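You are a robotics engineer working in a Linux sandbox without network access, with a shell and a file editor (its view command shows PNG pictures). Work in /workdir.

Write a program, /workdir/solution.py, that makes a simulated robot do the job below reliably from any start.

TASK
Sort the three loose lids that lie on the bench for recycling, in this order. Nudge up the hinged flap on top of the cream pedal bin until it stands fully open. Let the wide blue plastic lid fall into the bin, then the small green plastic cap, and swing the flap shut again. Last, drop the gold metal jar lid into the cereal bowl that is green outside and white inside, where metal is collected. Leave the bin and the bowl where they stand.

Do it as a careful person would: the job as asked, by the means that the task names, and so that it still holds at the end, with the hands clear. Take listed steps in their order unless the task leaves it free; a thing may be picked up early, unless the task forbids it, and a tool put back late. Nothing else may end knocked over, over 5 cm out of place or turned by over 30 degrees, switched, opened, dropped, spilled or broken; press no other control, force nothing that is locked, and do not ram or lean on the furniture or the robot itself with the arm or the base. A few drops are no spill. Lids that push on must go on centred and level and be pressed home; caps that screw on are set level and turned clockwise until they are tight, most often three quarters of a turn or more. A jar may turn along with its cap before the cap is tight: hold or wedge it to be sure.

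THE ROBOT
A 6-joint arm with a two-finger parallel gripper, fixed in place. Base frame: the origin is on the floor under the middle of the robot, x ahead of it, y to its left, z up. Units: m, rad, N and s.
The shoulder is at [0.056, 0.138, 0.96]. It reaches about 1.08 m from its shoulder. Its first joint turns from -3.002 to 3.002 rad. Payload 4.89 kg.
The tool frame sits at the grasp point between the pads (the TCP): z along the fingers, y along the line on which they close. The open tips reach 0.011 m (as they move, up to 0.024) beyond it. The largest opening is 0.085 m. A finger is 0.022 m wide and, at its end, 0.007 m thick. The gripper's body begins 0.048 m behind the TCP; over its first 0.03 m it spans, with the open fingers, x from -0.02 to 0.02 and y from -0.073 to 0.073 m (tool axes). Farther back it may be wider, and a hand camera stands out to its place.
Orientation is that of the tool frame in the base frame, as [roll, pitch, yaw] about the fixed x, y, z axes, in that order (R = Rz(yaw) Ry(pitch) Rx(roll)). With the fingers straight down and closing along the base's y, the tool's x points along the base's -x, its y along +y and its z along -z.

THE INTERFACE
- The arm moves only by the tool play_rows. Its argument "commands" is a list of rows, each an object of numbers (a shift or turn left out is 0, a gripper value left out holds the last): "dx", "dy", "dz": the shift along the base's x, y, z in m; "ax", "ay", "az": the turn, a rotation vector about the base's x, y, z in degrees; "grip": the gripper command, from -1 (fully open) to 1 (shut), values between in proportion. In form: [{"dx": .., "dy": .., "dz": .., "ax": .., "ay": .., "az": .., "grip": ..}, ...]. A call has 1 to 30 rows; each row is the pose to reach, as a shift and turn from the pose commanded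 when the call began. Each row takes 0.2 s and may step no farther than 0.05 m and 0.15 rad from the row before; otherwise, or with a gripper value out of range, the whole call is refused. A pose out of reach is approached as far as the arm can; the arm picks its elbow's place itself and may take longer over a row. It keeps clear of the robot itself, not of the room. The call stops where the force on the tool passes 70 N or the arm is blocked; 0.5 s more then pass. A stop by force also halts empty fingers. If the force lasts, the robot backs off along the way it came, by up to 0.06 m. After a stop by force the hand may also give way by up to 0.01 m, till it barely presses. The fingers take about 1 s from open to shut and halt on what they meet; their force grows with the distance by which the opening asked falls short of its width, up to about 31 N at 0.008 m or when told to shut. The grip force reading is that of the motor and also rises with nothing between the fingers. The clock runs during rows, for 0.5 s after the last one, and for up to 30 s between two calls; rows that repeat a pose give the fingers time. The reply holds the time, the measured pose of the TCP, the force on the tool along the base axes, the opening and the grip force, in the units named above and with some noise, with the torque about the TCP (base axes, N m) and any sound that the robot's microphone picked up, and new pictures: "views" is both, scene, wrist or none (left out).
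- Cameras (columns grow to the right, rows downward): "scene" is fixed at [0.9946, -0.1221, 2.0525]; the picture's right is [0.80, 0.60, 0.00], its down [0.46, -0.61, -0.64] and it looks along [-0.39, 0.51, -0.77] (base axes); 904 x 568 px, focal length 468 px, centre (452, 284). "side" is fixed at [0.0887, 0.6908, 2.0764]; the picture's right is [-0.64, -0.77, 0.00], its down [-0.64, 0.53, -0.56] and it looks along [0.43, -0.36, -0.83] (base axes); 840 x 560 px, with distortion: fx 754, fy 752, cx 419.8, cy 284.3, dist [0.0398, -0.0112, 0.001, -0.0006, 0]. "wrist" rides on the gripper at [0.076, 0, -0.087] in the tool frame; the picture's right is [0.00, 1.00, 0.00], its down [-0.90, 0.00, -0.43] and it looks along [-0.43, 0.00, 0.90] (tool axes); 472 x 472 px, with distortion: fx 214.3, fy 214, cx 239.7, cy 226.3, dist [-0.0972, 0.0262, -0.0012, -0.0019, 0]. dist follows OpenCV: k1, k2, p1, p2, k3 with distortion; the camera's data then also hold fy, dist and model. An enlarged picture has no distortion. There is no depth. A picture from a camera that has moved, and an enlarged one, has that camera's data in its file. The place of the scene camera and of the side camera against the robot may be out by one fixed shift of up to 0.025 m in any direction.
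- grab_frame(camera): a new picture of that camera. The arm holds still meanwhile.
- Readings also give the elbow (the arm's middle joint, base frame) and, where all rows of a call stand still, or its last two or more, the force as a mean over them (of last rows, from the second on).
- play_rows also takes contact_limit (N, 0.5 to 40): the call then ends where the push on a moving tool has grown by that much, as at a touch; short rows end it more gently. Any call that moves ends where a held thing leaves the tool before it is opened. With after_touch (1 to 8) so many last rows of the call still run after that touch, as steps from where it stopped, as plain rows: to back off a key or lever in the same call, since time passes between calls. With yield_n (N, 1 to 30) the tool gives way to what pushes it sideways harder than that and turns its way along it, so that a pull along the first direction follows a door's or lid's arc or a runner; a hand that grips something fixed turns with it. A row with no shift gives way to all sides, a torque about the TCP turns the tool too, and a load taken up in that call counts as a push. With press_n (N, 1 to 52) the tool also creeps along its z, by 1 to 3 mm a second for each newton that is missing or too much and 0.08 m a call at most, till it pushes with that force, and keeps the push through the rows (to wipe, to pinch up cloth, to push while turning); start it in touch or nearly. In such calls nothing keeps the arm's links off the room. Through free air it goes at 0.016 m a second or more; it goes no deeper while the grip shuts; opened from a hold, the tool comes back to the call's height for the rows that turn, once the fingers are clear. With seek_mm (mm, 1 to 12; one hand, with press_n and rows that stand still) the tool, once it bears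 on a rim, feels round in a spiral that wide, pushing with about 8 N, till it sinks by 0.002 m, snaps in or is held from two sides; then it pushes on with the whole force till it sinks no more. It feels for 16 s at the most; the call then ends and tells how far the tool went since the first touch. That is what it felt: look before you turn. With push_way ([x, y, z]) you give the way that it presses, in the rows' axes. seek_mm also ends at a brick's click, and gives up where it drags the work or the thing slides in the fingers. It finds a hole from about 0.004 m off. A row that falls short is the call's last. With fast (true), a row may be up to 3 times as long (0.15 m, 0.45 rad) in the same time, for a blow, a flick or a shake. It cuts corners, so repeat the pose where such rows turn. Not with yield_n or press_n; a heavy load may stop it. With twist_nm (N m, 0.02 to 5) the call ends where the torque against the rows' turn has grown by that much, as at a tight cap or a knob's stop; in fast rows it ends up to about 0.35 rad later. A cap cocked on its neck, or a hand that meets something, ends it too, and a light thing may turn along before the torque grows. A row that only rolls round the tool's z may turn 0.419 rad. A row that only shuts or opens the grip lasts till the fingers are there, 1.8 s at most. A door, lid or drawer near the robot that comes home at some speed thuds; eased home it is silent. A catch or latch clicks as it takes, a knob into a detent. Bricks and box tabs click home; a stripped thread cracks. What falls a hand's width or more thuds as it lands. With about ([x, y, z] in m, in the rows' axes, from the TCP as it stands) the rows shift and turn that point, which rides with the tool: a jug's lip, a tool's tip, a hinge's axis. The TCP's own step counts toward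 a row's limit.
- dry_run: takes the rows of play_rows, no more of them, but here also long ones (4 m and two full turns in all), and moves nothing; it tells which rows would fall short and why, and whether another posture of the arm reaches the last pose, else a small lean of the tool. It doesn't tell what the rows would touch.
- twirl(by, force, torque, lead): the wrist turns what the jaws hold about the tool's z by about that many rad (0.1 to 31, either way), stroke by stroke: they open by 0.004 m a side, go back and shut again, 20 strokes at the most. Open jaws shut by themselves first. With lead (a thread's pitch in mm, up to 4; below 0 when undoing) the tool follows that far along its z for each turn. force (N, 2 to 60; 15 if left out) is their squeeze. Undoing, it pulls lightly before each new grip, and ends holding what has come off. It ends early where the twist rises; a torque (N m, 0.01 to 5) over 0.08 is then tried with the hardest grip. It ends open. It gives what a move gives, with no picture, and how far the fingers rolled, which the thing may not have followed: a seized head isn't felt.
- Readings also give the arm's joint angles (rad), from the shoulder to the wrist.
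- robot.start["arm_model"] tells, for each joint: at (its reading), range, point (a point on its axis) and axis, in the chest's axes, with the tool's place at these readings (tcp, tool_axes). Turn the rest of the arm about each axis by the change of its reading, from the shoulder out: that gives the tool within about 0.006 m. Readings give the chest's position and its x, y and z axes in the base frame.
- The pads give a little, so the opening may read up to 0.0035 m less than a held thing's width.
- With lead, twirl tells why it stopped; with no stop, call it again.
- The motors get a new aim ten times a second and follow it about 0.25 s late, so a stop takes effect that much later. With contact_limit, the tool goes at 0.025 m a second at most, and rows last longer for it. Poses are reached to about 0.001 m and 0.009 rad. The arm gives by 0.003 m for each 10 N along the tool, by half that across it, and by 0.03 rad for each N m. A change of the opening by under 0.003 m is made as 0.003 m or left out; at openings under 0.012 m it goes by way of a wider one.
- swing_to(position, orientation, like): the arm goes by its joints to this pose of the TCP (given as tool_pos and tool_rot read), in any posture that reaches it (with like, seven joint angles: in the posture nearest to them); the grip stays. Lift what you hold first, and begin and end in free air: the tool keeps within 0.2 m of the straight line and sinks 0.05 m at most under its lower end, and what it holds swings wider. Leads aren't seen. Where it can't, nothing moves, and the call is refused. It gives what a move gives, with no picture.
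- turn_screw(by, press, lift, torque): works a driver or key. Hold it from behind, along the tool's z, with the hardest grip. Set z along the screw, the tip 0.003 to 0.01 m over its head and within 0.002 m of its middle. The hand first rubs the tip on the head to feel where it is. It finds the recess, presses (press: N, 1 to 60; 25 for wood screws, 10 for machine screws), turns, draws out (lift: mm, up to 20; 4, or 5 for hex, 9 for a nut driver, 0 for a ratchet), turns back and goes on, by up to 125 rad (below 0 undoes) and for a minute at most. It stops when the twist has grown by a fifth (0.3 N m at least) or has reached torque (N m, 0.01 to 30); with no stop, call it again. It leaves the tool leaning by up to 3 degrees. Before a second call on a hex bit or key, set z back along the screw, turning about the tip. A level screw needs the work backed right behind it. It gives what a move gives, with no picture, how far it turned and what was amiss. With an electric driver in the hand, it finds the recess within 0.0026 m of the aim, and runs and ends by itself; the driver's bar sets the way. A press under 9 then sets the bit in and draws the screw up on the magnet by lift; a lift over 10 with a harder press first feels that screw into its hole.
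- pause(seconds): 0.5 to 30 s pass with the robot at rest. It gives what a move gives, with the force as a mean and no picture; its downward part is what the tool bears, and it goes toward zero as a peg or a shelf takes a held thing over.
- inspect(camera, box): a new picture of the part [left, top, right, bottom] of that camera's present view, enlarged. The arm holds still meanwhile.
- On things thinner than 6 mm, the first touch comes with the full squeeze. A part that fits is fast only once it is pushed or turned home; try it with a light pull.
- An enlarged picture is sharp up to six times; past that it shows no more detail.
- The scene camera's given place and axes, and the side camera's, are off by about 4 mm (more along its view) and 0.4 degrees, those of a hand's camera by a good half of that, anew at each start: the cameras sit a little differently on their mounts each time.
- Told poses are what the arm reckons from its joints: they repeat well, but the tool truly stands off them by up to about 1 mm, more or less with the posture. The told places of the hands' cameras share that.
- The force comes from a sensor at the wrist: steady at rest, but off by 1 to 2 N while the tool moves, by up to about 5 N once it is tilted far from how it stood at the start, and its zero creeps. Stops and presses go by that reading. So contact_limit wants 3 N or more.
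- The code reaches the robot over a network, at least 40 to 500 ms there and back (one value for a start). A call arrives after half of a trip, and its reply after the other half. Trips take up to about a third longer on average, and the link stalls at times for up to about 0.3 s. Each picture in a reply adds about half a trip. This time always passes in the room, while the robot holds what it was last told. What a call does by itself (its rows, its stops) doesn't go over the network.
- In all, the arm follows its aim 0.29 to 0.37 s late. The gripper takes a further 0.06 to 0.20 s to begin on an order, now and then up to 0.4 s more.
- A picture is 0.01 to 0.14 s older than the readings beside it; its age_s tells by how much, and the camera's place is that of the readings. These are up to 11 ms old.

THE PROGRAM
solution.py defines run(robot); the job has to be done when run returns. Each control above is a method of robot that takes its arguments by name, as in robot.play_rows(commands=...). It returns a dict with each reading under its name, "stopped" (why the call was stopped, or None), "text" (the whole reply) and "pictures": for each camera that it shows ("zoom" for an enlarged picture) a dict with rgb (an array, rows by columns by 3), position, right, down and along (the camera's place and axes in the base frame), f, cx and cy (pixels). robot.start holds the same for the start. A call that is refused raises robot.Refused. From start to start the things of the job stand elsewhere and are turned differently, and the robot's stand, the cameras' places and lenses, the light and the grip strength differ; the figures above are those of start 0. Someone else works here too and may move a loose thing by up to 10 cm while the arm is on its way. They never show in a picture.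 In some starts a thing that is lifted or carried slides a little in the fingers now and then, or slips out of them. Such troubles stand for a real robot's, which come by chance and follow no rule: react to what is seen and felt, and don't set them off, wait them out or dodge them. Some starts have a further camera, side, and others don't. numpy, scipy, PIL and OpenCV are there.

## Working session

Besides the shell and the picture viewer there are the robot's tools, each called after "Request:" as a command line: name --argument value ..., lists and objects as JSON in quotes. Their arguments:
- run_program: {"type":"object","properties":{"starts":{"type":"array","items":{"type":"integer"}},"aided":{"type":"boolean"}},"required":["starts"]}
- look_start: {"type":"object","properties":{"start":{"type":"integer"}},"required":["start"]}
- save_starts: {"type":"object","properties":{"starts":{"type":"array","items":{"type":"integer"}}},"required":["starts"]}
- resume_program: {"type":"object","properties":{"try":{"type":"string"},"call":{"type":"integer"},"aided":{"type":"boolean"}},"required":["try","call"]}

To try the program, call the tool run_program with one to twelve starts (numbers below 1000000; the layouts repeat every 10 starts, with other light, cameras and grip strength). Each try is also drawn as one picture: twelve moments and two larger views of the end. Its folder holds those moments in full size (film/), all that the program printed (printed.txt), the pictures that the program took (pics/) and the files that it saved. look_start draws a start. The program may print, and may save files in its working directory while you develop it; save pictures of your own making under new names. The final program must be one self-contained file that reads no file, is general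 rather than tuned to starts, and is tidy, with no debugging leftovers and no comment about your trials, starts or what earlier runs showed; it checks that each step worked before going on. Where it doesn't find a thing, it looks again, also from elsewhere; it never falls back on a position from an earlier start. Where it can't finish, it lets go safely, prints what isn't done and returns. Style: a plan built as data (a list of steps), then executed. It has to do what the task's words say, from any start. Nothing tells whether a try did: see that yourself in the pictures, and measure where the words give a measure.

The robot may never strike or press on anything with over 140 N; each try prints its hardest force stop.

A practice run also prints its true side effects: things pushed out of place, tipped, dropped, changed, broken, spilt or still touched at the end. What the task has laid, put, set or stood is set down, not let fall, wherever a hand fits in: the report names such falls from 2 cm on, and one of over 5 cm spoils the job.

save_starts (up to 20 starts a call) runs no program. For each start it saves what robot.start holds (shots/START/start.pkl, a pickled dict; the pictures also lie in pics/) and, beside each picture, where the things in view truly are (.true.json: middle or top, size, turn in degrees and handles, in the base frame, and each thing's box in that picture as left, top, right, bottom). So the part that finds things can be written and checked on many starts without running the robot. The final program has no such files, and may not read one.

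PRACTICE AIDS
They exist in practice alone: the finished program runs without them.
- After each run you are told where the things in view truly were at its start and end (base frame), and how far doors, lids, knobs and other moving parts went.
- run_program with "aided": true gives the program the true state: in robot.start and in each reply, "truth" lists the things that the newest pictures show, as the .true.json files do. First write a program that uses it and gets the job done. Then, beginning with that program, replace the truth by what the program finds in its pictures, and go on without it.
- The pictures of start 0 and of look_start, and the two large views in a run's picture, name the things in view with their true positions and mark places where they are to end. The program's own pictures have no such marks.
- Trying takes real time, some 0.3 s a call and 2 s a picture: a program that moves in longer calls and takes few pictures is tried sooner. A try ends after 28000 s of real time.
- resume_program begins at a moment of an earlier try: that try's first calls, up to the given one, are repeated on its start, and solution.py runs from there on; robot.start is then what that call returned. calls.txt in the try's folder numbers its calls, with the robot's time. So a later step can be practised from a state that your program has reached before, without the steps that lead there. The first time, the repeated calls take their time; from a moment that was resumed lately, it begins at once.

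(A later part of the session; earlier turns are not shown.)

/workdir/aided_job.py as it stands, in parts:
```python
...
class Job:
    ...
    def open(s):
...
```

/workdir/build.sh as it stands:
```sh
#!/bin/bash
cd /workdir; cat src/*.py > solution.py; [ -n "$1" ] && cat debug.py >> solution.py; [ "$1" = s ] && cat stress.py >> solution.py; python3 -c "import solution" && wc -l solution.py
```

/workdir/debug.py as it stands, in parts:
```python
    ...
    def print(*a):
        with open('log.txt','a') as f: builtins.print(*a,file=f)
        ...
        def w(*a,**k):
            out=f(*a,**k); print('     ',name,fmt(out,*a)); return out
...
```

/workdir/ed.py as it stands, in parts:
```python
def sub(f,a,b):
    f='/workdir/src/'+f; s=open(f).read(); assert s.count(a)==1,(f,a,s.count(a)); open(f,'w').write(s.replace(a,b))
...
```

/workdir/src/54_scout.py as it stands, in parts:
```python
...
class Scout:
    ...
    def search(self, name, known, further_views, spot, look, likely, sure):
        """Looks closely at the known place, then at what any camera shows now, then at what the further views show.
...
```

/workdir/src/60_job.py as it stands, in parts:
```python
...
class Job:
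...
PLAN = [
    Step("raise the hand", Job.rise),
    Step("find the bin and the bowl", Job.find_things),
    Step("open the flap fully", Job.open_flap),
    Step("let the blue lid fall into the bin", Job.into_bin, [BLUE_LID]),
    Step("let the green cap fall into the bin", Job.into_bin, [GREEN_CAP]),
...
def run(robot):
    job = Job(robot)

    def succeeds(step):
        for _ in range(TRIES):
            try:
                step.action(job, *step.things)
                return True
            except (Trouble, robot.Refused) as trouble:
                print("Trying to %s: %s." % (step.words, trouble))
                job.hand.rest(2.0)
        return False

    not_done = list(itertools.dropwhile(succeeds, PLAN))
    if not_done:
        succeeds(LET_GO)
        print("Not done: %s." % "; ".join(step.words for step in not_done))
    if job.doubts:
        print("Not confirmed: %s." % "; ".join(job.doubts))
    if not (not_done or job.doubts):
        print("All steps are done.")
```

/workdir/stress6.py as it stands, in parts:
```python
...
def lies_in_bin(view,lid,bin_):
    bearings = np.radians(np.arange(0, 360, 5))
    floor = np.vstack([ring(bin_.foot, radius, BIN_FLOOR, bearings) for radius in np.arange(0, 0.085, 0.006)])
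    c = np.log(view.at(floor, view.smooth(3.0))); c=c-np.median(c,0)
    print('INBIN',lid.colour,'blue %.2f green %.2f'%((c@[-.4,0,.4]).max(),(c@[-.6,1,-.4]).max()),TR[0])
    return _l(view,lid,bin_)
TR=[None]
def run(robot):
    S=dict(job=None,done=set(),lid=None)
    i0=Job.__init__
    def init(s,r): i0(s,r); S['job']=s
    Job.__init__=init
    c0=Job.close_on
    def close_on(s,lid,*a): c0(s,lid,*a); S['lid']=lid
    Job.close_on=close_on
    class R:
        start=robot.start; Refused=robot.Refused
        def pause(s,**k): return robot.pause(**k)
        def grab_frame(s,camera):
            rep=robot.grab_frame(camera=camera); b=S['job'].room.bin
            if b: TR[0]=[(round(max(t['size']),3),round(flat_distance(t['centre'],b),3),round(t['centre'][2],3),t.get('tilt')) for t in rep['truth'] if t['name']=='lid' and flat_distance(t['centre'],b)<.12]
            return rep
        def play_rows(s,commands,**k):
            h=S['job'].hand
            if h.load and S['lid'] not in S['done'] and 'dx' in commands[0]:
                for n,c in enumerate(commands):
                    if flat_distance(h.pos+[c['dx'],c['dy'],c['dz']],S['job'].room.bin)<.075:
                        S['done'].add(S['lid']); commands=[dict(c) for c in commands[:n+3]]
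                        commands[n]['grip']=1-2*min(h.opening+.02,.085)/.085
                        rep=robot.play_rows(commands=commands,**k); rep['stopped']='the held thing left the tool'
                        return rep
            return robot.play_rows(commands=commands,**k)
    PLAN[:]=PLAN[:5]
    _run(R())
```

Request:
run_program --starts '[112,118]' --aided true

```text
start 112: the program ran to its end; ended at 216 s after 96 calls; force stops 0; side effects: coffee jar/cap was dropped, not set down; cooking oil bottle/cap was dropped, not set down; picture: runs/026_start112/film.png
truly, at the start (base frame, m): pedal bin lid middle [0.515, 0.517, 1.263], turned to -0.0 degrees (shut 0.0, open 94.0); lid middle [0.87, 0.163, 0.913], turned -45.0 degrees; pedal bin middle [0.516, 0.516, 1.072], turned -135.0 degrees; lid middle [0.7, 0.276, 0.909], turned -45.0 degrees; lid middle [0.799, 0.233, 0.907], turned -45.0 degrees; cereal bowl middle [0.873, 0.416, 0.934], turned 59.0 degrees
truly, at the end (base frame, m): pedal bin lid middle [0.621, 0.412, 1.374], turned to 94.0 degrees (shut 0.0, open 94.0); lid middle [0.539, 0.485, 0.937], turned -19.0 degrees; pedal bin middle [0.516, 0.516, 1.072], turned -135.0 degrees; lid middle [0.549, 0.484, 0.959], turned -26.0 degrees; lid middle [0.799, 0.233, 0.907], turned -45.0 degrees; cereal bowl middle [0.873, 0.416, 0.934], turned 59.0 degrees; pedal middle [0.41, 0.622, 0.939], turned to -0.0 degrees (shut 0.0, open 6.0); mug middle [0.658, 0.615, 0.947], turned -75.0 degrees; toaster lever middle [0.573, 0.899, 1.026], slid to -0.0 (shut 0.0, open 0.076); toaster browning dial middle [0.517, 0.8, 0.938], turned to 100.0 degrees (shut 0.0, open 250.0)
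truly, parts that move: pedal bin lid turns from 0 (shut) to 94 (open) degrees: -0 at the start, -0 to 94 on the way, 94 at the end; kettle lid turns from 0 (shut) to 82 (open) degrees: -0 at the start, -0 to -0 on the way, -0 at the end; kitchen scale tare button slides from 0 (shut) to 2 (open) mm: -0 at the start, -0 to -0 on the way, -0 at the end; pedal turns from 0 (shut) to 6 (open) degrees: -0 at the start, -0 to -0 on the way, -0 at the end; toaster browning dial turns from 0 (shut) to 250 (open) degrees: 100 at the start, 100 to 100 on the way, 100 at the end; toaster cancel button slides from 0 (shut) to 2 (open) mm: -0 at the start, -0 to -0 on the way, -0 at the end; toaster lever slides from 0 (shut) to 76 (open) mm: -0 at the start, -0 to -0 on the way, -0 at the end; cutlery drawer slides from 0 (shut) to 380 (open) mm: 0.1 at the start, 0.1 to 0.1 on the way, 0.1 at the end
Trying to let the blue lid fall into the bin: it slipped out of the fingers.
INBIN blue blue 0.17 green 0.03 [(0.066, 0.042, 0.937, 0)]
Trying to let the green cap fall into the bin: it slipped out of the fingers.
INBIN green blue 0.16 green 0.24 [(0.066, 0.041, 0.937, 0), (0.037, 0.048, 0.959, 0)]
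All steps are done.

start 118: the program ran to its end; ended at 162 s after 85 calls; force stops 0; side effects: none; picture: runs/026_start118/film.png
truly, at the start (base frame, m): pedal bin lid middle [0.438, 0.499, 1.263], turned to -0.0 degrees (shut 0.0, open 94.0); lid middle [0.87, 0.163, 0.913], turned -45.0 degrees; pedal bin middle [0.438, 0.5, 1.072], turned 47.0 degrees; lid middle [0.7, 0.276, 0.909], turned -45.0 degrees; lid middle [0.799, 0.233, 0.907], turned -45.0 degrees; cereal bowl middle [0.908, 0.447, 0.934], turned 86.0 degrees; pedal middle [0.547, 0.398, 0.939], turned to -0.0 degrees (shut 0.0, open 6.0)
truly, at the end (base frame, m): pedal bin lid middle [0.33, 0.601, 1.374], turned to 94.0 degrees (shut 0.0, open 94.0); lid middle [0.479, 0.475, 0.937], turned -12.0 degrees; pedal bin middle [0.438, 0.5, 1.072], turned 47.0 degrees; lid middle [0.484, 0.475, 0.959], turned -23.0 degrees; lid middle [0.799, 0.233, 0.907], turned -45.0 degrees; cereal bowl middle [0.908, 0.447, 0.934], turned 86.0 degrees; pedal middle [0.547, 0.398, 0.939], turned to -0.0 degrees (shut 0.0, open 6.0)
truly, parts that move: pedal bin lid turns from 0 (shut) to 94 (open) degrees: -0 at the start, -0 to 94 on the way, 94 at the end; pedal turns from 0 (shut) to 6 (open) degrees: -0 at the start, -0 to -0 on the way, -0 at the end; kettle lid turns from 0 (shut) to 82 (open) degrees: -0 at the start, -0 to -0 on the way, -0 at the end; kitchen scale tare button slides from 0 (shut) to 2 (open) mm: -0 at the start, -0 to -0 on the way, -0 at the end
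Trying to let the blue lid fall into the bin: it slipped out of the fingers.
INBIN blue blue 0.24 green 0.02 [(0.066, 0.05, 0.937, 0)]
Trying to let the green cap fall into the bin: it slipped out of the fingers.
INBIN green blue 0.22 green 0.28 [(0.066, 0.05, 0.937, 0), (0.037, 0.054, 0.959, 0)]
All steps are done.
```

```bash
cd /workdir && python - <<'EOF'
from ed import *
sub('60_job.py','''    not_done = list(itertools.dropwhile(succeeds, PLAN))
''','''    not_done = list(PLAN)
    while not_done and succeeds(not_done[0]):
        not_done.pop(0)
''')
EOF
./build.sh d; sed 's/    return _l(view,lid,bin_)/    return lid is BLUE_LID and _l(view,lid,bin_)/; s/    PLAN\[:\]=PLAN\[:5\]//' stress6.py >> solution.py
```

```text
1287 solution.py
```

Request:
run_program --starts '[113]' --aided true

```text
start 113: the program ran to its end; ended at 353 s after 174 calls; force stops 0; side effects: coffee jar/cap was dropped, not set down; cooking oil bottle/cap was dropped, not set down; picture: runs/027_start113/film.png
truly, at the start (base frame, m): pedal bin lid middle [0.674, 0.132, 1.263], turned to -0.0 degrees (shut 0.0, open 94.0); lid middle [0.73, -0.35, 0.913], turned -90.0 degrees; pedal bin middle [0.674, 0.131, 1.072], turned 176.0 degrees; lid middle [0.69, -0.15, 0.909], turned -90.0 degrees; lid middle [0.73, -0.25, 0.907], turned -90.0 degrees; cereal bowl middle [0.927, -0.249, 0.934], turned 66.0 degrees; pedal middle [0.684, 0.281, 0.939], turned to -0.0 degrees (shut 0.0, open 6.0)
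truly, at the end (base frame, m): pedal bin lid middle [0.674, 0.132, 1.263], turned to -0.0 degrees (shut 0.0, open 94.0); pedal bin middle [0.674, 0.131, 1.072], turned 176.0 degrees; lid middle [0.929, -0.251, 0.915], turned -82.0 degrees; cereal bowl middle [0.927, -0.249, 0.934], turned 66.0 degrees; mug middle [0.91, -0.48, 0.947], turned 110.0 degrees; sink stopper middle [1.06, -0.43, 0.917], turned -90.0 degrees; kitchen scale tare button middle [1.114, -0.245, 0.919], slid to -0.0 (shut 0.0, open 0.002); measuring jug middle [1.23, -0.38, 0.972], turned -90.0 degrees; kitchen scale middle [1.2, -0.19, 0.909], turned -90.0 degrees
truly, parts that move: pedal bin lid turns from 0 (shut) to 94 (open) degrees: -0 at the start, -0 to 94 on the way, -0 at the end; pedal turns from 0 (shut) to 6 (open) degrees: -0 at the start, -0 to -0 on the way, -0 at the end; kitchen scale tare button slides from 0 (shut) to 2 (open) mm: -0 at the start, -0 to -0 on the way, -0 at the end; kettle lid turns from 0 (shut) to 82 (open) degrees: -0 at the start, -0 to -0 on the way, -0 at the end; toaster browning dial turns from 0 (shut) to 250 (open) degrees: 100 at the start, 100 to 100 on the way, 100 at the end; toaster cancel button slides from 0 (shut) to 2 (open) mm: -0 at the start, -0 to -0 on the way, -0 at the end; cutlery drawer slides from 0 (shut) to 380 (open) mm: 0.1 at the start, 0.1 to 0.1 on the way, 0.1 at the end; towel drawer slides from 0 (shut) to 380 (open) mm: 0 at the start, 0 to 0 on the way, 0 at the end
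Trying to let the blue lid fall into the bin: it slipped out of the fingers.
INBIN blue blue 0.20 green 0.02 [(0.066, 0.041, 0.937, 0)]
Trying to let the green cap fall into the bin: the green cap did not come up with the hand.
Trying to let the green cap fall into the bin: it slipped out of the fingers.
INBIN green blue 0.20 green 0.07 [(0.066, 0.041, 0.937, 0), (0.037, 0.1, 0.933, 180)]
Not confirmed: the green cap fell over the bin, and is seen neither in it nor on the bench.
```

```bash
cd /workdir && ./build.sh; grep -B6 -A8 'did not come up' runs/027_start113/log.txt | cut -c1-170; echo; grep -A5 'choose_grasp.*w0.037' runs/025_start113/log.txt | cut -c1-170; echo; for f in runs/0{17,18,23,25,26}_*/log.txt; do grep -H -B2 'left the tool; the' $f | grep -v '^--' | cut -c1-150; done | head -40
```

```text
1242 solution.py
      spot_lid [0.693, -0.149, 0.908] 0.57 eye[0.7, -0.13, 1.26]
      choose_grasp [0.693, -0.149, 0.908] w0.037 cl228 tilt54
      spot_lid [0.69, -0.149, 0.908] 0.63 eye[0.63, -0.09, 1.07]
 160.6 [0.6878, -0.1463, 0.9203] F [-1.7, -0.6, 1.9] w 0.0571 stopped in row 12: the force on the tool changed by as much  []
 163.0 grip [0.684, -0.142, 0.923] 0.036
 165.6 [0.647, -0.1102, 1.045] F [-1.2, -0.3, 1.5] w 0.0231 stopped in row 10: the held thing left the tool; the command []
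Trying to let the green cap fall into the bin: the green cap did not come up with the hand.
      spot_lid [0.664, -0.124, 0.908] 0.55 eye[0.69, -0.15, 1.26]
      spot_lid [0.663, -0.125, 0.908] 0.59 eye[0.66, -0.12, 1.26]
      choose_grasp [0.663, -0.125, 0.908] w0.037 cl264 tilt36
      spot_lid [0.663, -0.124, 0.908] 0.61 eye[0.66, -0.12, 1.1]
 204.8 [0.6539, -0.1228, 0.9224] F [-0.8, -0.2, 1.9] w 0.0571 stopped in row 9: the force on the tool changed by as much a []
 207.3 grip [0.654, -0.122, 0.928] 0.0364
 217.5 [0.6562, 0.1235, 1.4815] F [-0.7, 0.1, 0.5] w 0.0564 the held thing left the tool ['heard: thud']
Trying to let the green cap fall into the bin: it slipped out of the fingers.

      choose_grasp [0.693, -0.149, 0.908] w0.037 cl228 tilt54
      spot_lid [0.691, -0.149, 0.908] 0.63 eye[0.63, -0.09, 1.07]
 162.2 [0.6879, -0.1466, 0.9204] F [-0.5, -0.9, 3.8] w 0.0571 stopped in row 12: the force on the tool changed by as much  []
 164.8 grip [0.684, -0.143, 0.924] 0.036
 173.4 [0.6601, 0.13, 1.3079] F [-1.3, -0.3, 1.6] w 0.0564 the held thing left the tool ['heard: thud']
Trying to let the green cap fall into the bin: it slipped out of the fingers.

runs/018_start3/log.txt- 185.9 [0.6876, -0.1482, 0.9208] F [1.3, 1.4, 2.8] w 0.0573 stopped in row 13: the force on the tool changed by as much  []
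runs/018_start3/log.txt- 188.5 grip [0.684, -0.144, 0.923] 0.0358
runs/018_start3/log.txt: 190.2 [0.6474, -0.1122, 0.9829] F [1.5, 0.5, -0.1] w 0.023 stopped in row 6: the held thing left the tool; the commande []
runs/018_start3/log.txt- 233.3 [0.6642, -0.137, 0.9225] F [0.6, -0.9, 1.8] w 0.0573 stopped in row 9: the force on the tool changed by as much a []
runs/018_start3/log.txt- 235.9 grip [0.664, -0.137, 0.928] 0.0365
runs/018_start3/log.txt: 241.8 [0.6739, -0.1338, 1.2452] F [0.1, -0.8, 0.4] w 0.023 stopped in row 4: the held thing left the tool; the commande ['hea
runs/018_start5/log.txt- 136.4 [0.8631, 0.1628, 0.9146] F [1.1, -0.8, 0.1] w 0.0853 stopped in row 11: the force on the tool changed by as much  []
runs/018_start5/log.txt- 139.3 grip [0.864, 0.163, 0.922] 0.0655
runs/018_start5/log.txt: 145.1 [0.8555, 0.1713, 1.2552] F [1.1, -0.2, -1.5] w 0.0525 stopped in row 4: the held thing left the tool; the commande ['he
runs/023_start204/log.txt- 199.9 [0.6981, 0.2038, 0.9204] F [-1.9, 2.2, 1.5] w 0.0576 stopped in row 15: the force on the tool changed by as much  []
runs/023_start204/log.txt- 202.7 grip [0.692, 0.204, 0.923] 0.0364
runs/023_start204/log.txt: 206.0 [0.6438, 0.2095, 1.0905] F [-2.0, 2.0, 0.7] w 0.0236 stopped in row 14: the held thing left the tool; the command ['h
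```

```bash
cd /workdir && cat > slips.py <<'EOF'
import glob,re,collections,numpy as np
tab=collections.defaultdict(list); per=collections.defaultdict(list)
for f in sorted(glob.glob('runs/*/log.txt')):
    if f[5:8]<'011': continue
    L=open(f).read().split('\n'); g=None
    for i,l in enumerate(L):
        m=re.search(r'choose_grasp (\[.*\]) w(\S+) cl(\S+) tilt(\S+)',l)
        if m: g=m.groups()
        m=re.search(r'(\S+) grip (\[.*\]) (\S+)',l)
        if m and g and abs(float(m.group(3))-float(g[1]))<.005:
            nxt=next((x for x in L[i+1:] if x.strip()),''); real='left the tool; the' in nxt or ('stopped in row' in nxt and 'left' in nxt)
            p=np.array(eval(m.group(2)))
            tab[g[1],abs(int(g[3]))].append(real); per[f[5:-8]].append(real)
            if real:
                q=np.array(eval(re.search(r'\[[^]]*\]',nxt).group(0)))
                print(f[5:-8],g[1:],'z %.3f w %s'%(p[2],m.group(3)),'after %.1f s, %.2f m up'%(float(nxt.split()[0])-float(m.group(1)),q[2]-p[2]))
for k in sorted(tab): print(k,sum(tab[k]),len(tab[k]))
print({k:''.join('.S'[x] for x in v) for k,v in per.items() if any(v)}, len(per))
EOF
python slips.py
```

```text
011_start22 ('0.037', '120', '0') z 0.925 w 0.0361 after 6.9 s, 0.50 m up
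013_start3 ('0.066', '45', '0') z 0.921 w 0.0656 after 3.4 s, 0.21 m up
014_start3 ('0.066', '45', '0') z 0.921 w 0.0643 after 1.7 s, 0.09 m up
016_start41 ('0.061', '12', '-18') z 0.924 w 0.0605 after 3.4 s, 0.20 m up
016_start45 ('0.037', '264', '36') z 0.927 w 0.0363 after 6.3 s, 0.35 m up
016_start47 ('0.066', '252', '36') z 0.924 w 0.0641 after 6.6 s, 0.34 m up
018_start3 ('0.037', '228', '54') z 0.923 w 0.0358 after 1.7 s, 0.06 m up
018_start3 ('0.037', '264', '36') z 0.928 w 0.0365 after 5.9 s, 0.32 m up
018_start5 ('0.066', '288', '54') z 0.922 w 0.0655 after 5.8 s, 0.33 m up
023_start204 ('0.037', '264', '54') z 0.923 w 0.0364 after 3.3 s, 0.17 m up
024_start100 ('0.037', '264', '54') z 0.924 w 0.0363 after 4.1 s, 0.20 m up
024_start100 ('0.037', '96', '-18') z 0.929 w 0.0363 after 4.0 s, 0.22 m up
024_start101 ('0.066', '204', '36') z 0.924 w 0.0656 after 3.5 s, 0.22 m up
027_start113 ('0.037', '228', '54') z 0.923 w 0.036 after 2.6 s, 0.12 m up
('0.018', 15) 0 1
('0.037', 0) 1 25
('0.037', 18) 1 1
('0.037', 30) 0 2
('0.037', 36) 2 21
('0.037', 54) 4 34
('0.061', 0) 0 12
('0.061', 15) 0 1
('0.061', 18) 1 42
('0.066', 0) 2 17
('0.066', 15) 0 14
('0.066', 18) 0 4
('0.066', 36) 2 26
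('0.066', 45) 0 2
('0.066', 54) 1 31
{'011_start22': '.S', '013_start3': '...S.....', '014_start3': '.....S.......', '016_start41': '..S.', '016_start45': '.S..', '016_start47': 'S...', '018_start3': '.SS..', '018_start5': 'S...', '023_start204': '.S....', '024_start100': '.SS.', '024_start101': 'S', '027_start113': '.S..'} 66
```

```bash
cd /workdir && ./build.sh && grep -n -i 'debug\|log\.txt\|truth\|open(' solution.py; md5sum solution.py
```

```text
1242 solution.py
716dbcd731fb7ceb4acf5fe801bd6fdc  solution.py
```

Request:
run_program --starts '[310,311,312,313,314,315,316,317,318,319]'

```text
start 310: the program ran to its end; ended at 275 s after 137 calls; force stops 0; side effects: none; picture: runs/028_start310/film.png
truly, at the start (base frame, m): pedal bin lid middle [0.48, 0.482, 1.263], turned to -0.0 degrees (shut 0.0, open 94.0); lid middle [0.834, 0.127, 0.913], turned -45.0 degrees; pedal bin middle [0.481, 0.481, 1.072], turned -135.0 degrees; lid middle [0.665, 0.24, 0.909], turned -45.0 degrees; lid middle [0.764, 0.198, 0.907], turned -45.0 degrees; cereal bowl middle [0.938, 0.351, 0.934], turned 68.0 degrees
truly, at the end (base frame, m): pedal bin lid middle [0.48, 0.481, 1.263], turned to -0.0 degrees (shut 0.0, open 94.0); pedal bin middle [0.48, 0.48, 1.072], turned -135.0 degrees; lid middle [0.941, 0.35, 0.915], turned -29.0 degrees; cereal bowl middle [0.938, 0.351, 0.934], turned 68.0 degrees; kitchen scale tare button middle [1.032, 0.473, 0.919], slid to -0.0 (shut 0.0, open 0.002); mug middle [1.054, 0.163, 0.947], turned 155.0 degrees; sink stopper middle [1.124, 0.304, 0.917], turned -45.0 degrees; kettle lid middle [0.823, 0.704, 1.115], turned to -0.0 degrees (shut 0.0, open 82.0); kitchen scale middle [1.054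, 0.573, 0.909], turned -45.0 degrees; measuring jug middle [1.209, 0.46, 0.972], turned -45.0 degrees; kettle middle [0.804, 0.724, 1.014], turned 135.0 degrees
truly, parts that move: pedal bin lid turns from 0 (shut) to 94 (open) degrees: -0 at the start, -0 to 94 on the way, -0 at the end; kitchen scale tare button slides from 0 (shut) to 2 (open) mm: -0 at the start, -0 to -0 on the way, -0 at the end; kettle lid turns from 0 (shut) to 82 (open) degrees: -0 at the start, -0 to -0 on the way, -0 at the end; pedal turns from 0 (shut) to 6 (open) degrees: -0 at the start, -0 to -0 on the way, -0 at the end; toaster browning dial turns from 0 (shut) to 250 (open) degrees: 100 at the start, 100 to 100 on the way, 100 at the end; toaster cancel button slides from 0 (shut) to 2 (open) mm: -0 at the start, -0 to -0 on the way, -0 at the end; toaster lever slides from 0 (shut) to 76 (open) mm: -0 at the start, -0 to -0 on the way, -0 at the end
All steps are done.

start 311: the program ran to its end; ended at 317 s after 131 calls; force stops 0; side effects: none; picture: runs/028_start311/film.png
truly, at the start (base frame, m): pedal bin lid middle [0.623, -0.268, 1.263], turned to -0.0 degrees (shut 0.0, open 94.0); lid middle [0.269, -0.622, 0.913], turned -135.0 degrees; pedal bin middle [0.622, -0.269, 1.072], turned 135.0 degrees; lid middle [0.382, -0.453, 0.909], turned -135.0 degrees; lid middle [0.339, -0.552, 0.907], turned -135.0 degrees; cereal bowl middle [0.61, -0.578, 0.934], turned 126.0 degrees; pedal middle [0.728, -0.163, 0.939], turned to -0.0 degrees (shut 0.0, open 6.0)
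truly, at the end (base frame, m): pedal bin lid middle [0.623, -0.268, 1.263], turned to -0.0 degrees (shut 0.0, open 94.0); pedal bin middle [0.622, -0.269, 1.072], turned 135.0 degrees; lid middle [0.61, -0.582, 0.915], turned -114.0 degrees; cereal bowl middle [0.61, -0.578, 0.934], turned 126.0 degrees; kettle lid middle [0.845, -0.611, 1.115], turned to -0.0 degrees (shut 0.0, open 82.0); kitchen scale tare button middle [0.614, -0.82, 0.919], slid to -0.0 (shut 0.0, open 0.002); mug middle [0.721, -0.41, 0.947], turned -165.0 degrees; kettle middle [0.865, -0.591, 1.014], turned 45.0 degrees; kitchen scale middle [0.714, -0.841, 0.909], turned -135.0 degrees; kettle base middle [0.843, -0.614, 0.911], turned 45.0 degrees; sink stopper middle [0.445, -0.912, 0.917], turned -135.0 degrees; mug middle [0.304, -0.841, 0.947], turned 65.0 degrees; measuring jug middle [0.601, -0.997, 0.972], turned -135.0 degrees; kettle base plug middle [0.925, -0.826, 1.06], turned -135.0 degrees
truly, parts that move: pedal bin lid turns from 0 (shut) to 94 (open) degrees: -0 at the start, -0 to 94 on the way, -0 at the end; pedal turns from 0 (shut) to 6 (open) degrees: -0 at the start, -0 to -0 on the way, -0 at the end; kettle lid turns from 0 (shut) to 82 (open) degrees: -0 at the start, -0 to -0 on the way, -0 at the end; kitchen scale tare button slides from 0 (shut) to 2 (open) mm: -0 at the start, -0 to -0 on the way, -0 at the end; kettle switch turns from 0 (shut) to 14 (open) degrees: 0 at the start, 0 to 0 on the way, 0 at the end; toaster browning dial turns from 0 (shut) to 250 (open) degrees: 100 at the start, 100 to 100 on the way, 100 at the end; toaster cancel button slides from 0 (shut) to 2 (open) mm: -0 at the start, -0 to -0 on the way, -0 at the end; toaster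 lever slides from 0 (shut) to 76 (open) mm: -0 at the start, -0 to -0 on the way, -0 at the end
All steps are done.

start 312: the program ran to its end; ended at 290 s after 133 calls; force stops 0; side effects: none; picture: runs/028_start312/film.png
truly, at the start (base frame, m): pedal bin lid middle [0.515, 0.517, 1.263], turned to -0.0 degrees (shut 0.0, open 94.0); lid middle [0.87, 0.163, 0.913], turned -45.0 degrees; pedal bin middle [0.516, 0.516, 1.072], turned -135.0 degrees; lid middle [0.7, 0.276, 0.909], turned -45.0 degrees; lid middle [0.799, 0.233, 0.907], turned -45.0 degrees; cereal bowl middle [0.873, 0.416, 0.934], turned 59.0 degrees
truly, at the end (base frame, m): pedal bin lid middle [0.515, 0.517, 1.263], turned to -0.0 degrees (shut 0.0, open 94.0); pedal bin middle [0.516, 0.516, 1.072], turned -135.0 degrees; lid middle [0.877, 0.418, 0.915], turned -32.0 degrees; cereal bowl middle [0.873, 0.416, 0.934], turned 59.0 degrees; mug middle [1.089, 0.198, 0.947], turned 155.0 degrees; kitchen scale tare button middle [1.067, 0.508, 0.919], slid to -0.0 (shut 0.0, open 0.002); sink stopper middle [1.16, 0.339, 0.917], turned -45.0 degrees; mug middle [0.658, 0.615, 0.947], turned -75.0 degrees; kettle lid middle [0.858, 0.739, 1.115], turned to -0.0 degrees (shut 0.0, open 82.0); kitchen scale middle [1.089, 0.608, 0.909], turned -45.0 degrees
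truly, parts that move: pedal bin lid turns from 0 (shut) to 94 (open) degrees: -0 at the start, -0 to 94 on the way, -0 at the end; kettle lid turns from 0 (shut) to 82 (open) degrees: -0 at the start, -0 to -0 on the way, -0 at the end; kitchen scale tare button slides from 0 (shut) to 2 (open) mm: -0 at the start, -0 to -0 on the way, -0 at the end; pedal turns from 0 (shut) to 6 (open) degrees: -0 at the start, -0 to -0 on the way, -0 at the end; toaster browning dial turns from 0 (shut) to 250 (open) degrees: 100 at the start, 100 to 100 on the way, 100 at the end; toaster cancel button slides from 0 (shut) to 2 (open) mm: -0 at the start, -0 to -0 on the way, -0 at the end; toaster lever slides from 0 (shut) to 76 (open) mm: -0 at the start, -0 to -0 on the way, -0 at the end; cutlery drawer slides from 0 (shut) to 380 (open) mm: 0.1 at the start, 0.1 to 0.1 on the way, 0.1 at the end
All steps are done.

start 313: the program ran to its end; ended at 276 s after 129 calls; force stops 0; side effects: none; picture: runs/028_start313/film.png
truly, at the start (base frame, m): pedal bin lid middle [0.674, 0.132, 1.263], turned to -0.0 degrees (shut 0.0, open 94.0); lid middle [0.73, -0.35, 0.913], turned -90.0 degrees; pedal bin middle [0.674, 0.131, 1.072], turned 176.0 degrees; lid middle [0.69, -0.15, 0.909], turned -90.0 degrees; lid middle [0.73, -0.25, 0.907], turned -90.0 degrees; cereal bowl middle [0.927, -0.249, 0.934], turned 66.0 degrees; pedal middle [0.684, 0.281, 0.939], turned to -0.0 degrees (shut 0.0, open 6.0)
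truly, at the end (base frame, m): pedal bin lid middle [0.674, 0.132, 1.263], turned to -0.0 degrees (shut 0.0, open 94.0); pedal bin middle [0.674, 0.131, 1.072], turned 176.0 degrees; lid middle [0.929, -0.251, 0.915], turned -80.0 degrees; cereal bowl middle [0.927, -0.249, 0.934], turned 66.0 degrees; mug middle [0.91, -0.48, 0.947], turned 110.0 degrees; sink stopper middle [1.06, -0.43, 0.917], turned -90.0 degrees; kitchen scale tare button middle [1.114, -0.245, 0.919], slid to -0.0 (shut 0.0, open 0.002); measuring jug middle [1.23, -0.38, 0.972], turned -90.0 degrees; kitchen scale middle [1.2, -0.19, 0.909], turned -90.0 degrees
truly, parts that move: pedal bin lid turns from 0 (shut) to 94 (open) degrees: -0 at the start, -0 to 94 on the way, -0 at the end; pedal turns from 0 (shut) to 6 (open) degrees: -0 at the start, -0 to -0 on the way, -0 at the end; kitchen scale tare button slides from 0 (shut) to 2 (open) mm: -0 at the start, -0 to -0 on the way, -0 at the end; kettle lid turns from 0 (shut) to 82 (open) degrees: -0 at the start, -0 to -0 on the way, -0 at the end; toaster browning dial turns from 0 (shut) to 250 (open) degrees: 100 at the start, 100 to 100 on the way, 100 at the end; toaster cancel button slides from 0 (shut) to 2 (open) mm: -0 at the start, -0 to -0 on the way, -0 at the end; cutlery drawer slides from 0 (shut) to 380 (open) mm: 0.1 at the start, 0.1 to 0.1 on the way, 0.1 at the end; towel drawer slides from 0 (shut) to 380 (open) mm: 0 at the start, 0 to 0 on the way, 0 at the end
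All steps are done.

start 314: the program ran to its end; ended at 312 s after 134 calls; force stops 0; side effects: none; picture: runs/028_start314/film.png
truly, at the start (base frame, m): pedal bin lid middle [0.515, 0.446, 1.263], turned to -0.0 degrees (shut 0.0, open 94.0); lid middle [0.87, 0.092, 0.913], turned -45.0 degrees; pedal bin middle [0.516, 0.445, 1.072], turned -135.0 degrees; lid middle [0.7, 0.205, 0.909], turned -45.0 degrees; lid middle [0.799, 0.163, 0.907], turned -45.0 degrees; cereal bowl middle [0.81, 0.347, 0.934], turned -143.0 degrees
truly, at the end (base frame, m): pedal bin lid middle [0.515, 0.446, 1.263], turned to -0.0 degrees (shut 0.0, open 94.0); pedal bin middle [0.516, 0.445, 1.072], turned -135.0 degrees; lid middle [0.811, 0.347, 0.915], turned -30.0 degrees; cereal bowl middle [0.81, 0.347, 0.934], turned -143.0 degrees; kitchen scale tare button middle [1.067, 0.438, 0.919], slid to -0.0 (shut 0.0, open 0.002); mug middle [1.089, 0.127, 0.947], turned 155.0 degrees; kettle lid middle [0.858, 0.668, 1.115], turned to -0.0 degrees (shut 0.0, open 82.0); mug middle [0.658, 0.544, 0.947], turned -75.0 degrees; sink stopper middle [1.16, 0.269, 0.917], turned -45.0 degrees; kitchen scale middle [1.089, 0.537, 0.909], turned -45.0 degrees; kettle middle [0.839, 0.688, 1.014], turned 135.0 degrees
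truly, parts that move: pedal bin lid turns from 0 (shut) to 94 (open) degrees: -0 at the start, -0 to 94 on the way, -0 at the end; kettle lid turns from 0 (shut) to 82 (open) degrees: -0 at the start, -0 to -0 on the way, -0 at the end; kitchen scale tare button slides from 0 (shut) to 2 (open) mm: -0 at the start, -0 to -0 on the way, -0 at the end; pedal turns from 0 (shut) to 6 (open) degrees: -0 at the start, -0 to -0 on the way, -0 at the end; towel drawer slides from 0 (shut) to 380 (open) mm: 0 at the start, 0 to 0 on the way, 0 at the end; toaster browning dial turns from 0 (shut) to 250 (open) degrees: 100 at the start, 100 to 100 on the way, 100 at the end; toaster cancel button slides from 0 (shut) to 2 (open) mm: -0 at the start, -0 to -0 on the way, -0 at the end; toaster lever slides from 0 (shut) to 76 (open) mm: -0 at the start, -0 to -0 on the way, -0 at the end
All steps are done.

start 315: the program ran to its end; ended at 283 s after 132 calls; force stops 0; side effects: none; picture: runs/028_start315/film.png
truly, at the start (base frame, m): pedal bin lid middle [0.404, 0.533, 1.263], turned to -0.0 degrees (shut 0.0, open 94.0); lid middle [0.87, 0.163, 0.913], turned -45.0 degrees; pedal bin middle [0.405, 0.532, 1.072], turned -138.0 degrees; lid middle [0.7, 0.276, 0.909], turned -45.0 degrees; lid middle [0.799, 0.233, 0.907], turned -45.0 degrees; cereal bowl middle [0.81, 0.447, 0.934], turned 88.0 degrees
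truly, at the end (base frame, m): pedal bin lid middle [0.404, 0.533, 1.263], turned to -0.0 degrees (shut 0.0, open 94.0); pedal bin middle [0.405, 0.532, 1.072], turned -138.0 degrees; lid middle [0.812, 0.449, 0.915], turned -30.0 degrees; cereal bowl middle [0.81, 0.447, 0.934], turned 88.0 degrees; mug middle [0.658, 0.615, 0.947], turned -75.0 degrees; kettle lid middle [0.858, 0.739, 1.115], turned to -0.0 degrees (shut 0.0, open 82.0); kitchen scale tare button middle [1.067, 0.508, 0.919], slid to -0.0 (shut 0.0, open 0.002); mug middle [1.089, 0.198, 0.947], turned 155.0 degrees; kettle middle [0.839, 0.759, 1.014], turned 135.0 degrees
truly, parts that move: pedal bin lid turns from 0 (shut) to 94 (open) degrees: -0 at the start, -0 to 94 on the way, -0 at the end; kettle lid turns from 0 (shut) to 82 (open) degrees: -0 at the start, -0 to -0 on the way, -0 at the end; kitchen scale tare button slides from 0 (shut) to 2 (open) mm: -0 at the start, -0 to -0 on the way, -0 at the end; towel drawer slides from 0 (shut) to 380 (open) mm: 0 at the start, 0 to 0 on the way, 0 at the end; pedal turns from 0 (shut) to 6 (open) degrees: -0 at the start, -0 to -0 on the way, -0 at the end; toaster browning dial turns from 0 (shut) to 250 (open) degrees: 100 at the start, 100 to 100 on the way, 100 at the end; toaster cancel button slides from 0 (shut) to 2 (open) mm: -0 at the start, -0 to -0 on the way, -0 at the end; cutlery drawer slides from 0 (shut) to 380 (open) mm: 0.1 at the start, 0.1 to 0.1 on the way, 0.1 at the end
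All steps are done.

start 316: the program ran to its end; ended at 261 s after 131 calls; force stops 0; side effects: none; picture: runs/028_start316/film.png
truly, at the start (base frame, m): pedal bin lid middle [0.672, 0.05, 1.263], turned to -0.0 degrees (shut 0.0, open 94.0); lid middle [0.73, -0.5, 0.913], turned -90.0 degrees; pedal bin middle [0.672, 0.051, 1.072], turned -10.0 degrees; lid middle [0.69, -0.3, 0.909], turned -90.0 degrees; lid middle [0.73, -0.4, 0.907], turned -90.0 degrees; cereal bowl middle [0.938, -0.405, 0.934], turned -43.0 degrees; pedal middle [0.646, -0.097, 0.939], turned to -0.0 degrees (shut 0.0, open 6.0)
truly, at the end (base frame, m): pedal bin lid middle [0.672, 0.05, 1.263], turned to -0.0 degrees (shut 0.0, open 94.0); pedal bin middle [0.672, 0.051, 1.072], turned -10.0 degrees; lid middle [0.94, -0.405, 0.915], turned -80.0 degrees; cereal bowl middle [0.938, -0.405, 0.934], turned -43.0 degrees; mug middle [0.91, -0.63, 0.947], turned 110.0 degrees; kitchen scale tare button middle [1.114, -0.395, 0.919], slid to -0.0 (shut 0.0, open 0.002); sink stopper middle [1.06, -0.58, 0.917], turned -90.0 degrees; measuring jug middle [1.23, -0.53, 0.972], turned -90.0 degrees; kitchen scale middle [1.2, -0.34, 0.909], turned -90.0 degrees; kettle lid middle [1.129, -0.085, 1.115], turned to -0.0 degrees (shut 0.0, open 82.0)
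truly, parts that move: pedal bin lid turns from 0 (shut) to 94 (open) degrees: -0 at the start, -0 to 94 on the way, -0 at the end; pedal turns from 0 (shut) to 6 (open) degrees: -0 at the start, -0 to -0 on the way, -0 at the end; kitchen scale tare button slides from 0 (shut) to 2 (open) mm: -0 at the start, -0 to -0 on the way, -0 at the end; kettle lid turns from 0 (shut) to 82 (open) degrees: -0 at the start, -0 to -0 on the way, -0 at the end; cutlery drawer slides from 0 (shut) to 380 (open) mm: 0.1 at the start, 0.1 to 0.1 on the way, 0.1 at the end; towel drawer slides from 0 (shut) to 380 (open) mm: 0 at the start, 0 to 0 on the way, 0 at the end
All steps are done.

start 317: the program ran to its end; ended at 450 s after 195 calls; force stops 0; side effects: none; picture: runs/028_start317/film.png
truly, at the start (base frame, m): pedal bin lid middle [0.48, 0.482, 1.263], turned to -0.0 degrees (shut 0.0, open 94.0); lid middle [0.834, 0.127, 0.913], turned -45.0 degrees; pedal bin middle [0.481, 0.481, 1.072], turned -135.0 degrees; lid middle [0.665, 0.24, 0.909], turned -45.0 degrees; lid middle [0.764, 0.198, 0.907], turned -45.0 degrees; cereal bowl middle [0.905, 0.362, 0.934], turned -122.0 degrees
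truly, at the end (base frame, m): pedal bin lid middle [0.48, 0.482, 1.263], turned to -0.0 degrees (shut 0.0, open 94.0); pedal bin middle [0.481, 0.481, 1.072], turned -135.0 degrees; lid middle [0.906, 0.362, 0.915], turned 122.0 degrees; cereal bowl middle [0.905, 0.362, 0.934], turned -122.0 degrees; mug middle [1.057, 0.169, 0.947], turned 138.0 degrees; kitchen scale tare button middle [1.032, 0.473, 0.919], slid to -0.0 (shut 0.0, open 0.002); sink stopper middle [1.124, 0.304, 0.917], turned -45.0 degrees; kitchen scale middle [1.054, 0.573, 0.909], turned -45.0 degrees; measuring jug middle [1.209, 0.46, 0.972], turned -45.0 degrees; kettle lid middle [0.823, 0.704, 1.115], turned to -0.0 degrees (shut 0.0, open 82.0)
truly, parts that move: pedal bin lid turns from 0 (shut) to 94 (open) degrees: -0 at the start, -0 to 94 on the way, -0 at the end; kitchen scale tare button slides from 0 (shut) to 2 (open) mm: -0 at the start, -0 to -0 on the way, -0 at the end; kettle lid turns from 0 (shut) to 82 (open) degrees: -0 at the start, -0 to -0 on the way, -0 at the end; pedal turns from 0 (shut) to 6 (open) degrees: -0 at the start, -0 to -0 on the way, -0 at the end; toaster browning dial turns from 0 (shut) to 250 (open) degrees: 100 at the start, 100 to 100 on the way, 100 at the end; toaster cancel button slides from 0 (shut) to 2 (open) mm: -0 at the start, -0 to -0 on the way, -0 at the end; toaster lever slides from 0 (shut) to 76 (open) mm: -0 at the start, -0 to -0 on the way, -0 at the end; cutlery drawer slides from 0 (shut) to 380 (open) mm: 0.1 at the start, 0.1 to 0.1 on the way, 0.1 at the end
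Trying to drop the gold lid into the bowl: the gold lid did not come up with the hand.
Trying to drop the gold lid into the bowl: the fingers closed to 0.047 m, not on the gold lid.
Trying to drop the gold lid into the bowl: the fingers closed to 0.047 m, not on the gold lid.
Trying to drop the gold lid into the bowl: the bowl was not under the hand.
All steps are done.

start 318: the program ran to its end; ended at 252 s after 126 calls; force stops 0; side effects: none; picture: runs/028_start318/film.png
truly, at the start (base frame, m): pedal bin lid middle [0.438, 0.499, 1.263], turned to -0.0 degrees (shut 0.0, open 94.0); lid middle [0.87, 0.163, 0.913], turned -45.0 degrees; pedal bin middle [0.438, 0.5, 1.072], turned 47.0 degrees; lid middle [0.7, 0.276, 0.909], turned -45.0 degrees; lid middle [0.799, 0.233, 0.907], turned -45.0 degrees; cereal bowl middle [0.908, 0.447, 0.934], turned 86.0 degrees; pedal middle [0.547, 0.398, 0.939], turned to -0.0 degrees (shut 0.0, open 6.0)
truly, at the end (base frame, m): pedal bin lid middle [0.438, 0.499, 1.263], turned to -0.0 degrees (shut 0.0, open 94.0); pedal bin middle [0.438, 0.5, 1.072], turned 47.0 degrees; lid middle [0.911, 0.449, 0.915], turned -29.0 degrees; cereal bowl middle [0.908, 0.447, 0.934], turned 86.0 degrees; kettle lid middle [0.858, 0.739, 1.115], turned to -0.0 degrees (shut 0.0, open 82.0); kitchen scale tare button middle [1.067, 0.508, 0.919], slid to -0.0 (shut 0.0, open 0.002); kettle middle [0.839, 0.759, 1.014], turned 135.0 degrees; mug middle [0.658, 0.615, 0.947], turned -75.0 degrees; kitchen scale middle [1.089, 0.608, 0.909], turned -45.0 degrees; kettle base middle [0.861, 0.737, 0.911], turned 135.0 degrees; sink stopper middle [1.16, 0.339, 0.917], turned -45.0 degrees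; mug middle [1.089, 0.198, 0.947], turned 155.0 degrees; pedal middle [0.547, 0.398, 0.939], turned to -0.0 degrees (shut 0.0, open 6.0); measuring jug middle [1.245, 0.495, 0.972], turned -45.0 degrees; kettle base plug middle [1.073, 0.819, 1.06], turned -45.0 degrees
truly, parts that move: pedal bin lid turns from 0 (shut) to 94 (open) degrees: -0 at the start, -0 to 94 on the way, -0 at the end; pedal turns from 0 (shut) to 6 (open) degrees: -0 at the start, -0 to -0 on the way, -0 at the end; kettle lid turns from 0 (shut) to 82 (open) degrees: -0 at the start, -0 to -0 on the way, -0 at the end; kitchen scale tare button slides from 0 (shut) to 2 (open) mm: -0 at the start, -0 to -0 on the way, -0 at the end
All steps are done.

start 319: the program ran to its end; ended at 265 s after 132 calls; force stops 0; side effects: none; picture: runs/028_start319/film.png
truly, at the start (base frame, m): pedal bin lid middle [0.445, 0.517, 1.263], turned to -0.0 degrees (shut 0.0, open 94.0); lid middle [0.799, 0.163, 0.913], turned -45.0 degrees; pedal bin middle [0.445, 0.516, 1.072], turned -135.0 degrees; lid middle [0.629, 0.276, 0.909], turned -45.0 degrees; lid middle [0.728, 0.233, 0.907], turned -45.0 degrees; cereal bowl middle [0.849, 0.438, 0.934], turned 42.0 degrees
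truly, at the end (base frame, m): pedal bin lid middle [0.445, 0.517, 1.263], turned to -0.0 degrees (shut 0.0, open 94.0); pedal bin middle [0.445, 0.516, 1.072], turned -135.0 degrees; lid middle [0.851, 0.438, 0.915], turned -31.0 degrees; cereal bowl middle [0.849, 0.438, 0.934], turned 42.0 degrees; mug middle [1.018, 0.198, 0.947], turned 155.0 degrees; kitchen scale tare button middle [0.996, 0.508, 0.919], slid to -0.0 (shut 0.0, open 0.002); sink stopper middle [1.089, 0.339, 0.917], turned -45.0 degrees; kettle lid middle [0.788, 0.739, 1.115], turned to -0.0 degrees (shut 0.0, open 82.0); kitchen scale middle [1.018, 0.608, 0.909], turned -45.0 degrees; mug middle [0.587, 0.615, 0.947], turned -75.0 degrees; measuring jug middle [1.174, 0.495, 0.972], turned -45.0 degrees; kettle middle [0.768, 0.759, 1.014], turned 135.0 degrees
truly, parts that move: pedal bin lid turns from 0 (shut) to 94 (open) degrees: -0 at the start, -0 to 94 on the way, -0 at the end; kitchen scale tare button slides from 0 (shut) to 2 (open) mm: -0 at the start, -0 to -0 on the way, -0 at the end; kettle lid turns from 0 (shut) to 82 (open) degrees: -0 at the start, -0 to -0 on the way, -0 at the end; pedal turns from 0 (shut) to 6 (open) degrees: -0 at the start, -0 to -0 on the way, -0 at the end; toaster browning dial turns from 0 (shut) to 250 (open) degrees: 100 at the start, 100 to 100 on the way, 100 at the end; toaster cancel button slides from 0 (shut) to 2 (open) mm: -0 at the start, -0 to -0 on the way, -0 at the end; toaster lever slides from 0 (shut) to 76 (open) mm: -0 at the start, -0 to -0 on the way, -0 at the end; cutlery drawer slides from 0 (shut) to 380 (open) mm: 0.1 at the start, 0.1 to 0.1 on the way, 0.1 at the end
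All steps are done.
```

```bash
cd /workdir && md5sum solution.py && ls runs | tail -15 && ls runs/028_start317 runs/028_start317/pics runs/028_start317/film && cat runs/028_start317/printed.txt
```

```text
716dbcd731fb7ceb4acf5fe801bd6fdc  solution.py
025_start116
025_start118
026_start112
026_start118
027_start113
028_start310
028_start311
028_start312
028_start313
028_start314
028_start315
028_start316
028_start317
028_start318
028_start319
runs/028_start317:
calls.txt
film
film.png
pics
printed.txt
solution.py

runs/028_start317/film:
00_0s.png
01_26s.png
02_55s.png
03_77s.png
04_98s.png
05_129s.png
06_148s.png
07_190s.png
08_240s.png
09_301s.png
10_378s.png
11_450s.png

runs/028_start317/pics:
000_scene.json
000_scene.png
000_side.json
000_side.png
000_wrist.json
000_wrist.png
003_scene.json
003_scene.png
004_wrist.json
004_wrist.png
005_side.json
005_side.png
008_wrist.json
008_wrist.png
009_scene.json
009_scene.png
010_wrist.json
010_wrist.png
011_side.json
011_side.png
014_wrist.json
014_wrist.png
017_wrist.json
017_wrist.png
021_wrist.json
021_wrist.png
058_wrist.json
058_wrist.png
060_scene.json
060_scene.png
061_wrist.json
061_wrist.png
062_side.json
062_side.png
065_wrist.json
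065_wrist.png
073_wrist.json
073_wrist.png
085_wrist.json
085_wrist.png
090_scene.json
090_scene.png
091_wrist.json
091_wrist.png
092_side.json
092_side.png
096_wrist.json
096_wrist.png
102_wrist.json
102_wrist.png
113_wrist.json
113_wrist.png
118_wrist.json
118_wrist.png
123_wrist.json
123_wrist.png
132_wrist.json
132_wrist.png
136_wrist.json
136_wrist.png
137_scene.json
137_scene.png
138_wrist.json
138_wrist.png
139_side.json
139_side.png
141_wrist.json
141_wrist.png
147_wrist.json
147_wrist.png
159_wrist.json
159_wrist.png
162_wrist.json
162_wrist.png
164_wrist.json
164_wrist.png
170_wrist.json
170_wrist.png
181_wrist.json
181_wrist.png
183_wrist.json
183_wrist.png
189_wrist.json
189_wrist.png
200_wrist.json
200_wrist.png
202_wrist.json
202_wrist.png
207_wrist.json
207_wrist.png
216_wrist.json
216_wrist.png
219_wrist.json
219_wrist.png
222_wrist.json
222_wrist.png
230_wrist.json
230_wrist.png
232_wrist.json
232_wrist.png
Trying to drop the gold lid into the bowl: the gold lid did not come up with the hand.
Trying to drop the gold lid into the bowl: the fingers closed to 0.047 m, not on the gold lid.
Trying to drop the gold lid into the bowl: the fingers closed to 0.047 m, not on the gold lid.
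Trying to drop the gold lid into the bowl: the bowl was not under the hand.
All steps are done.
```

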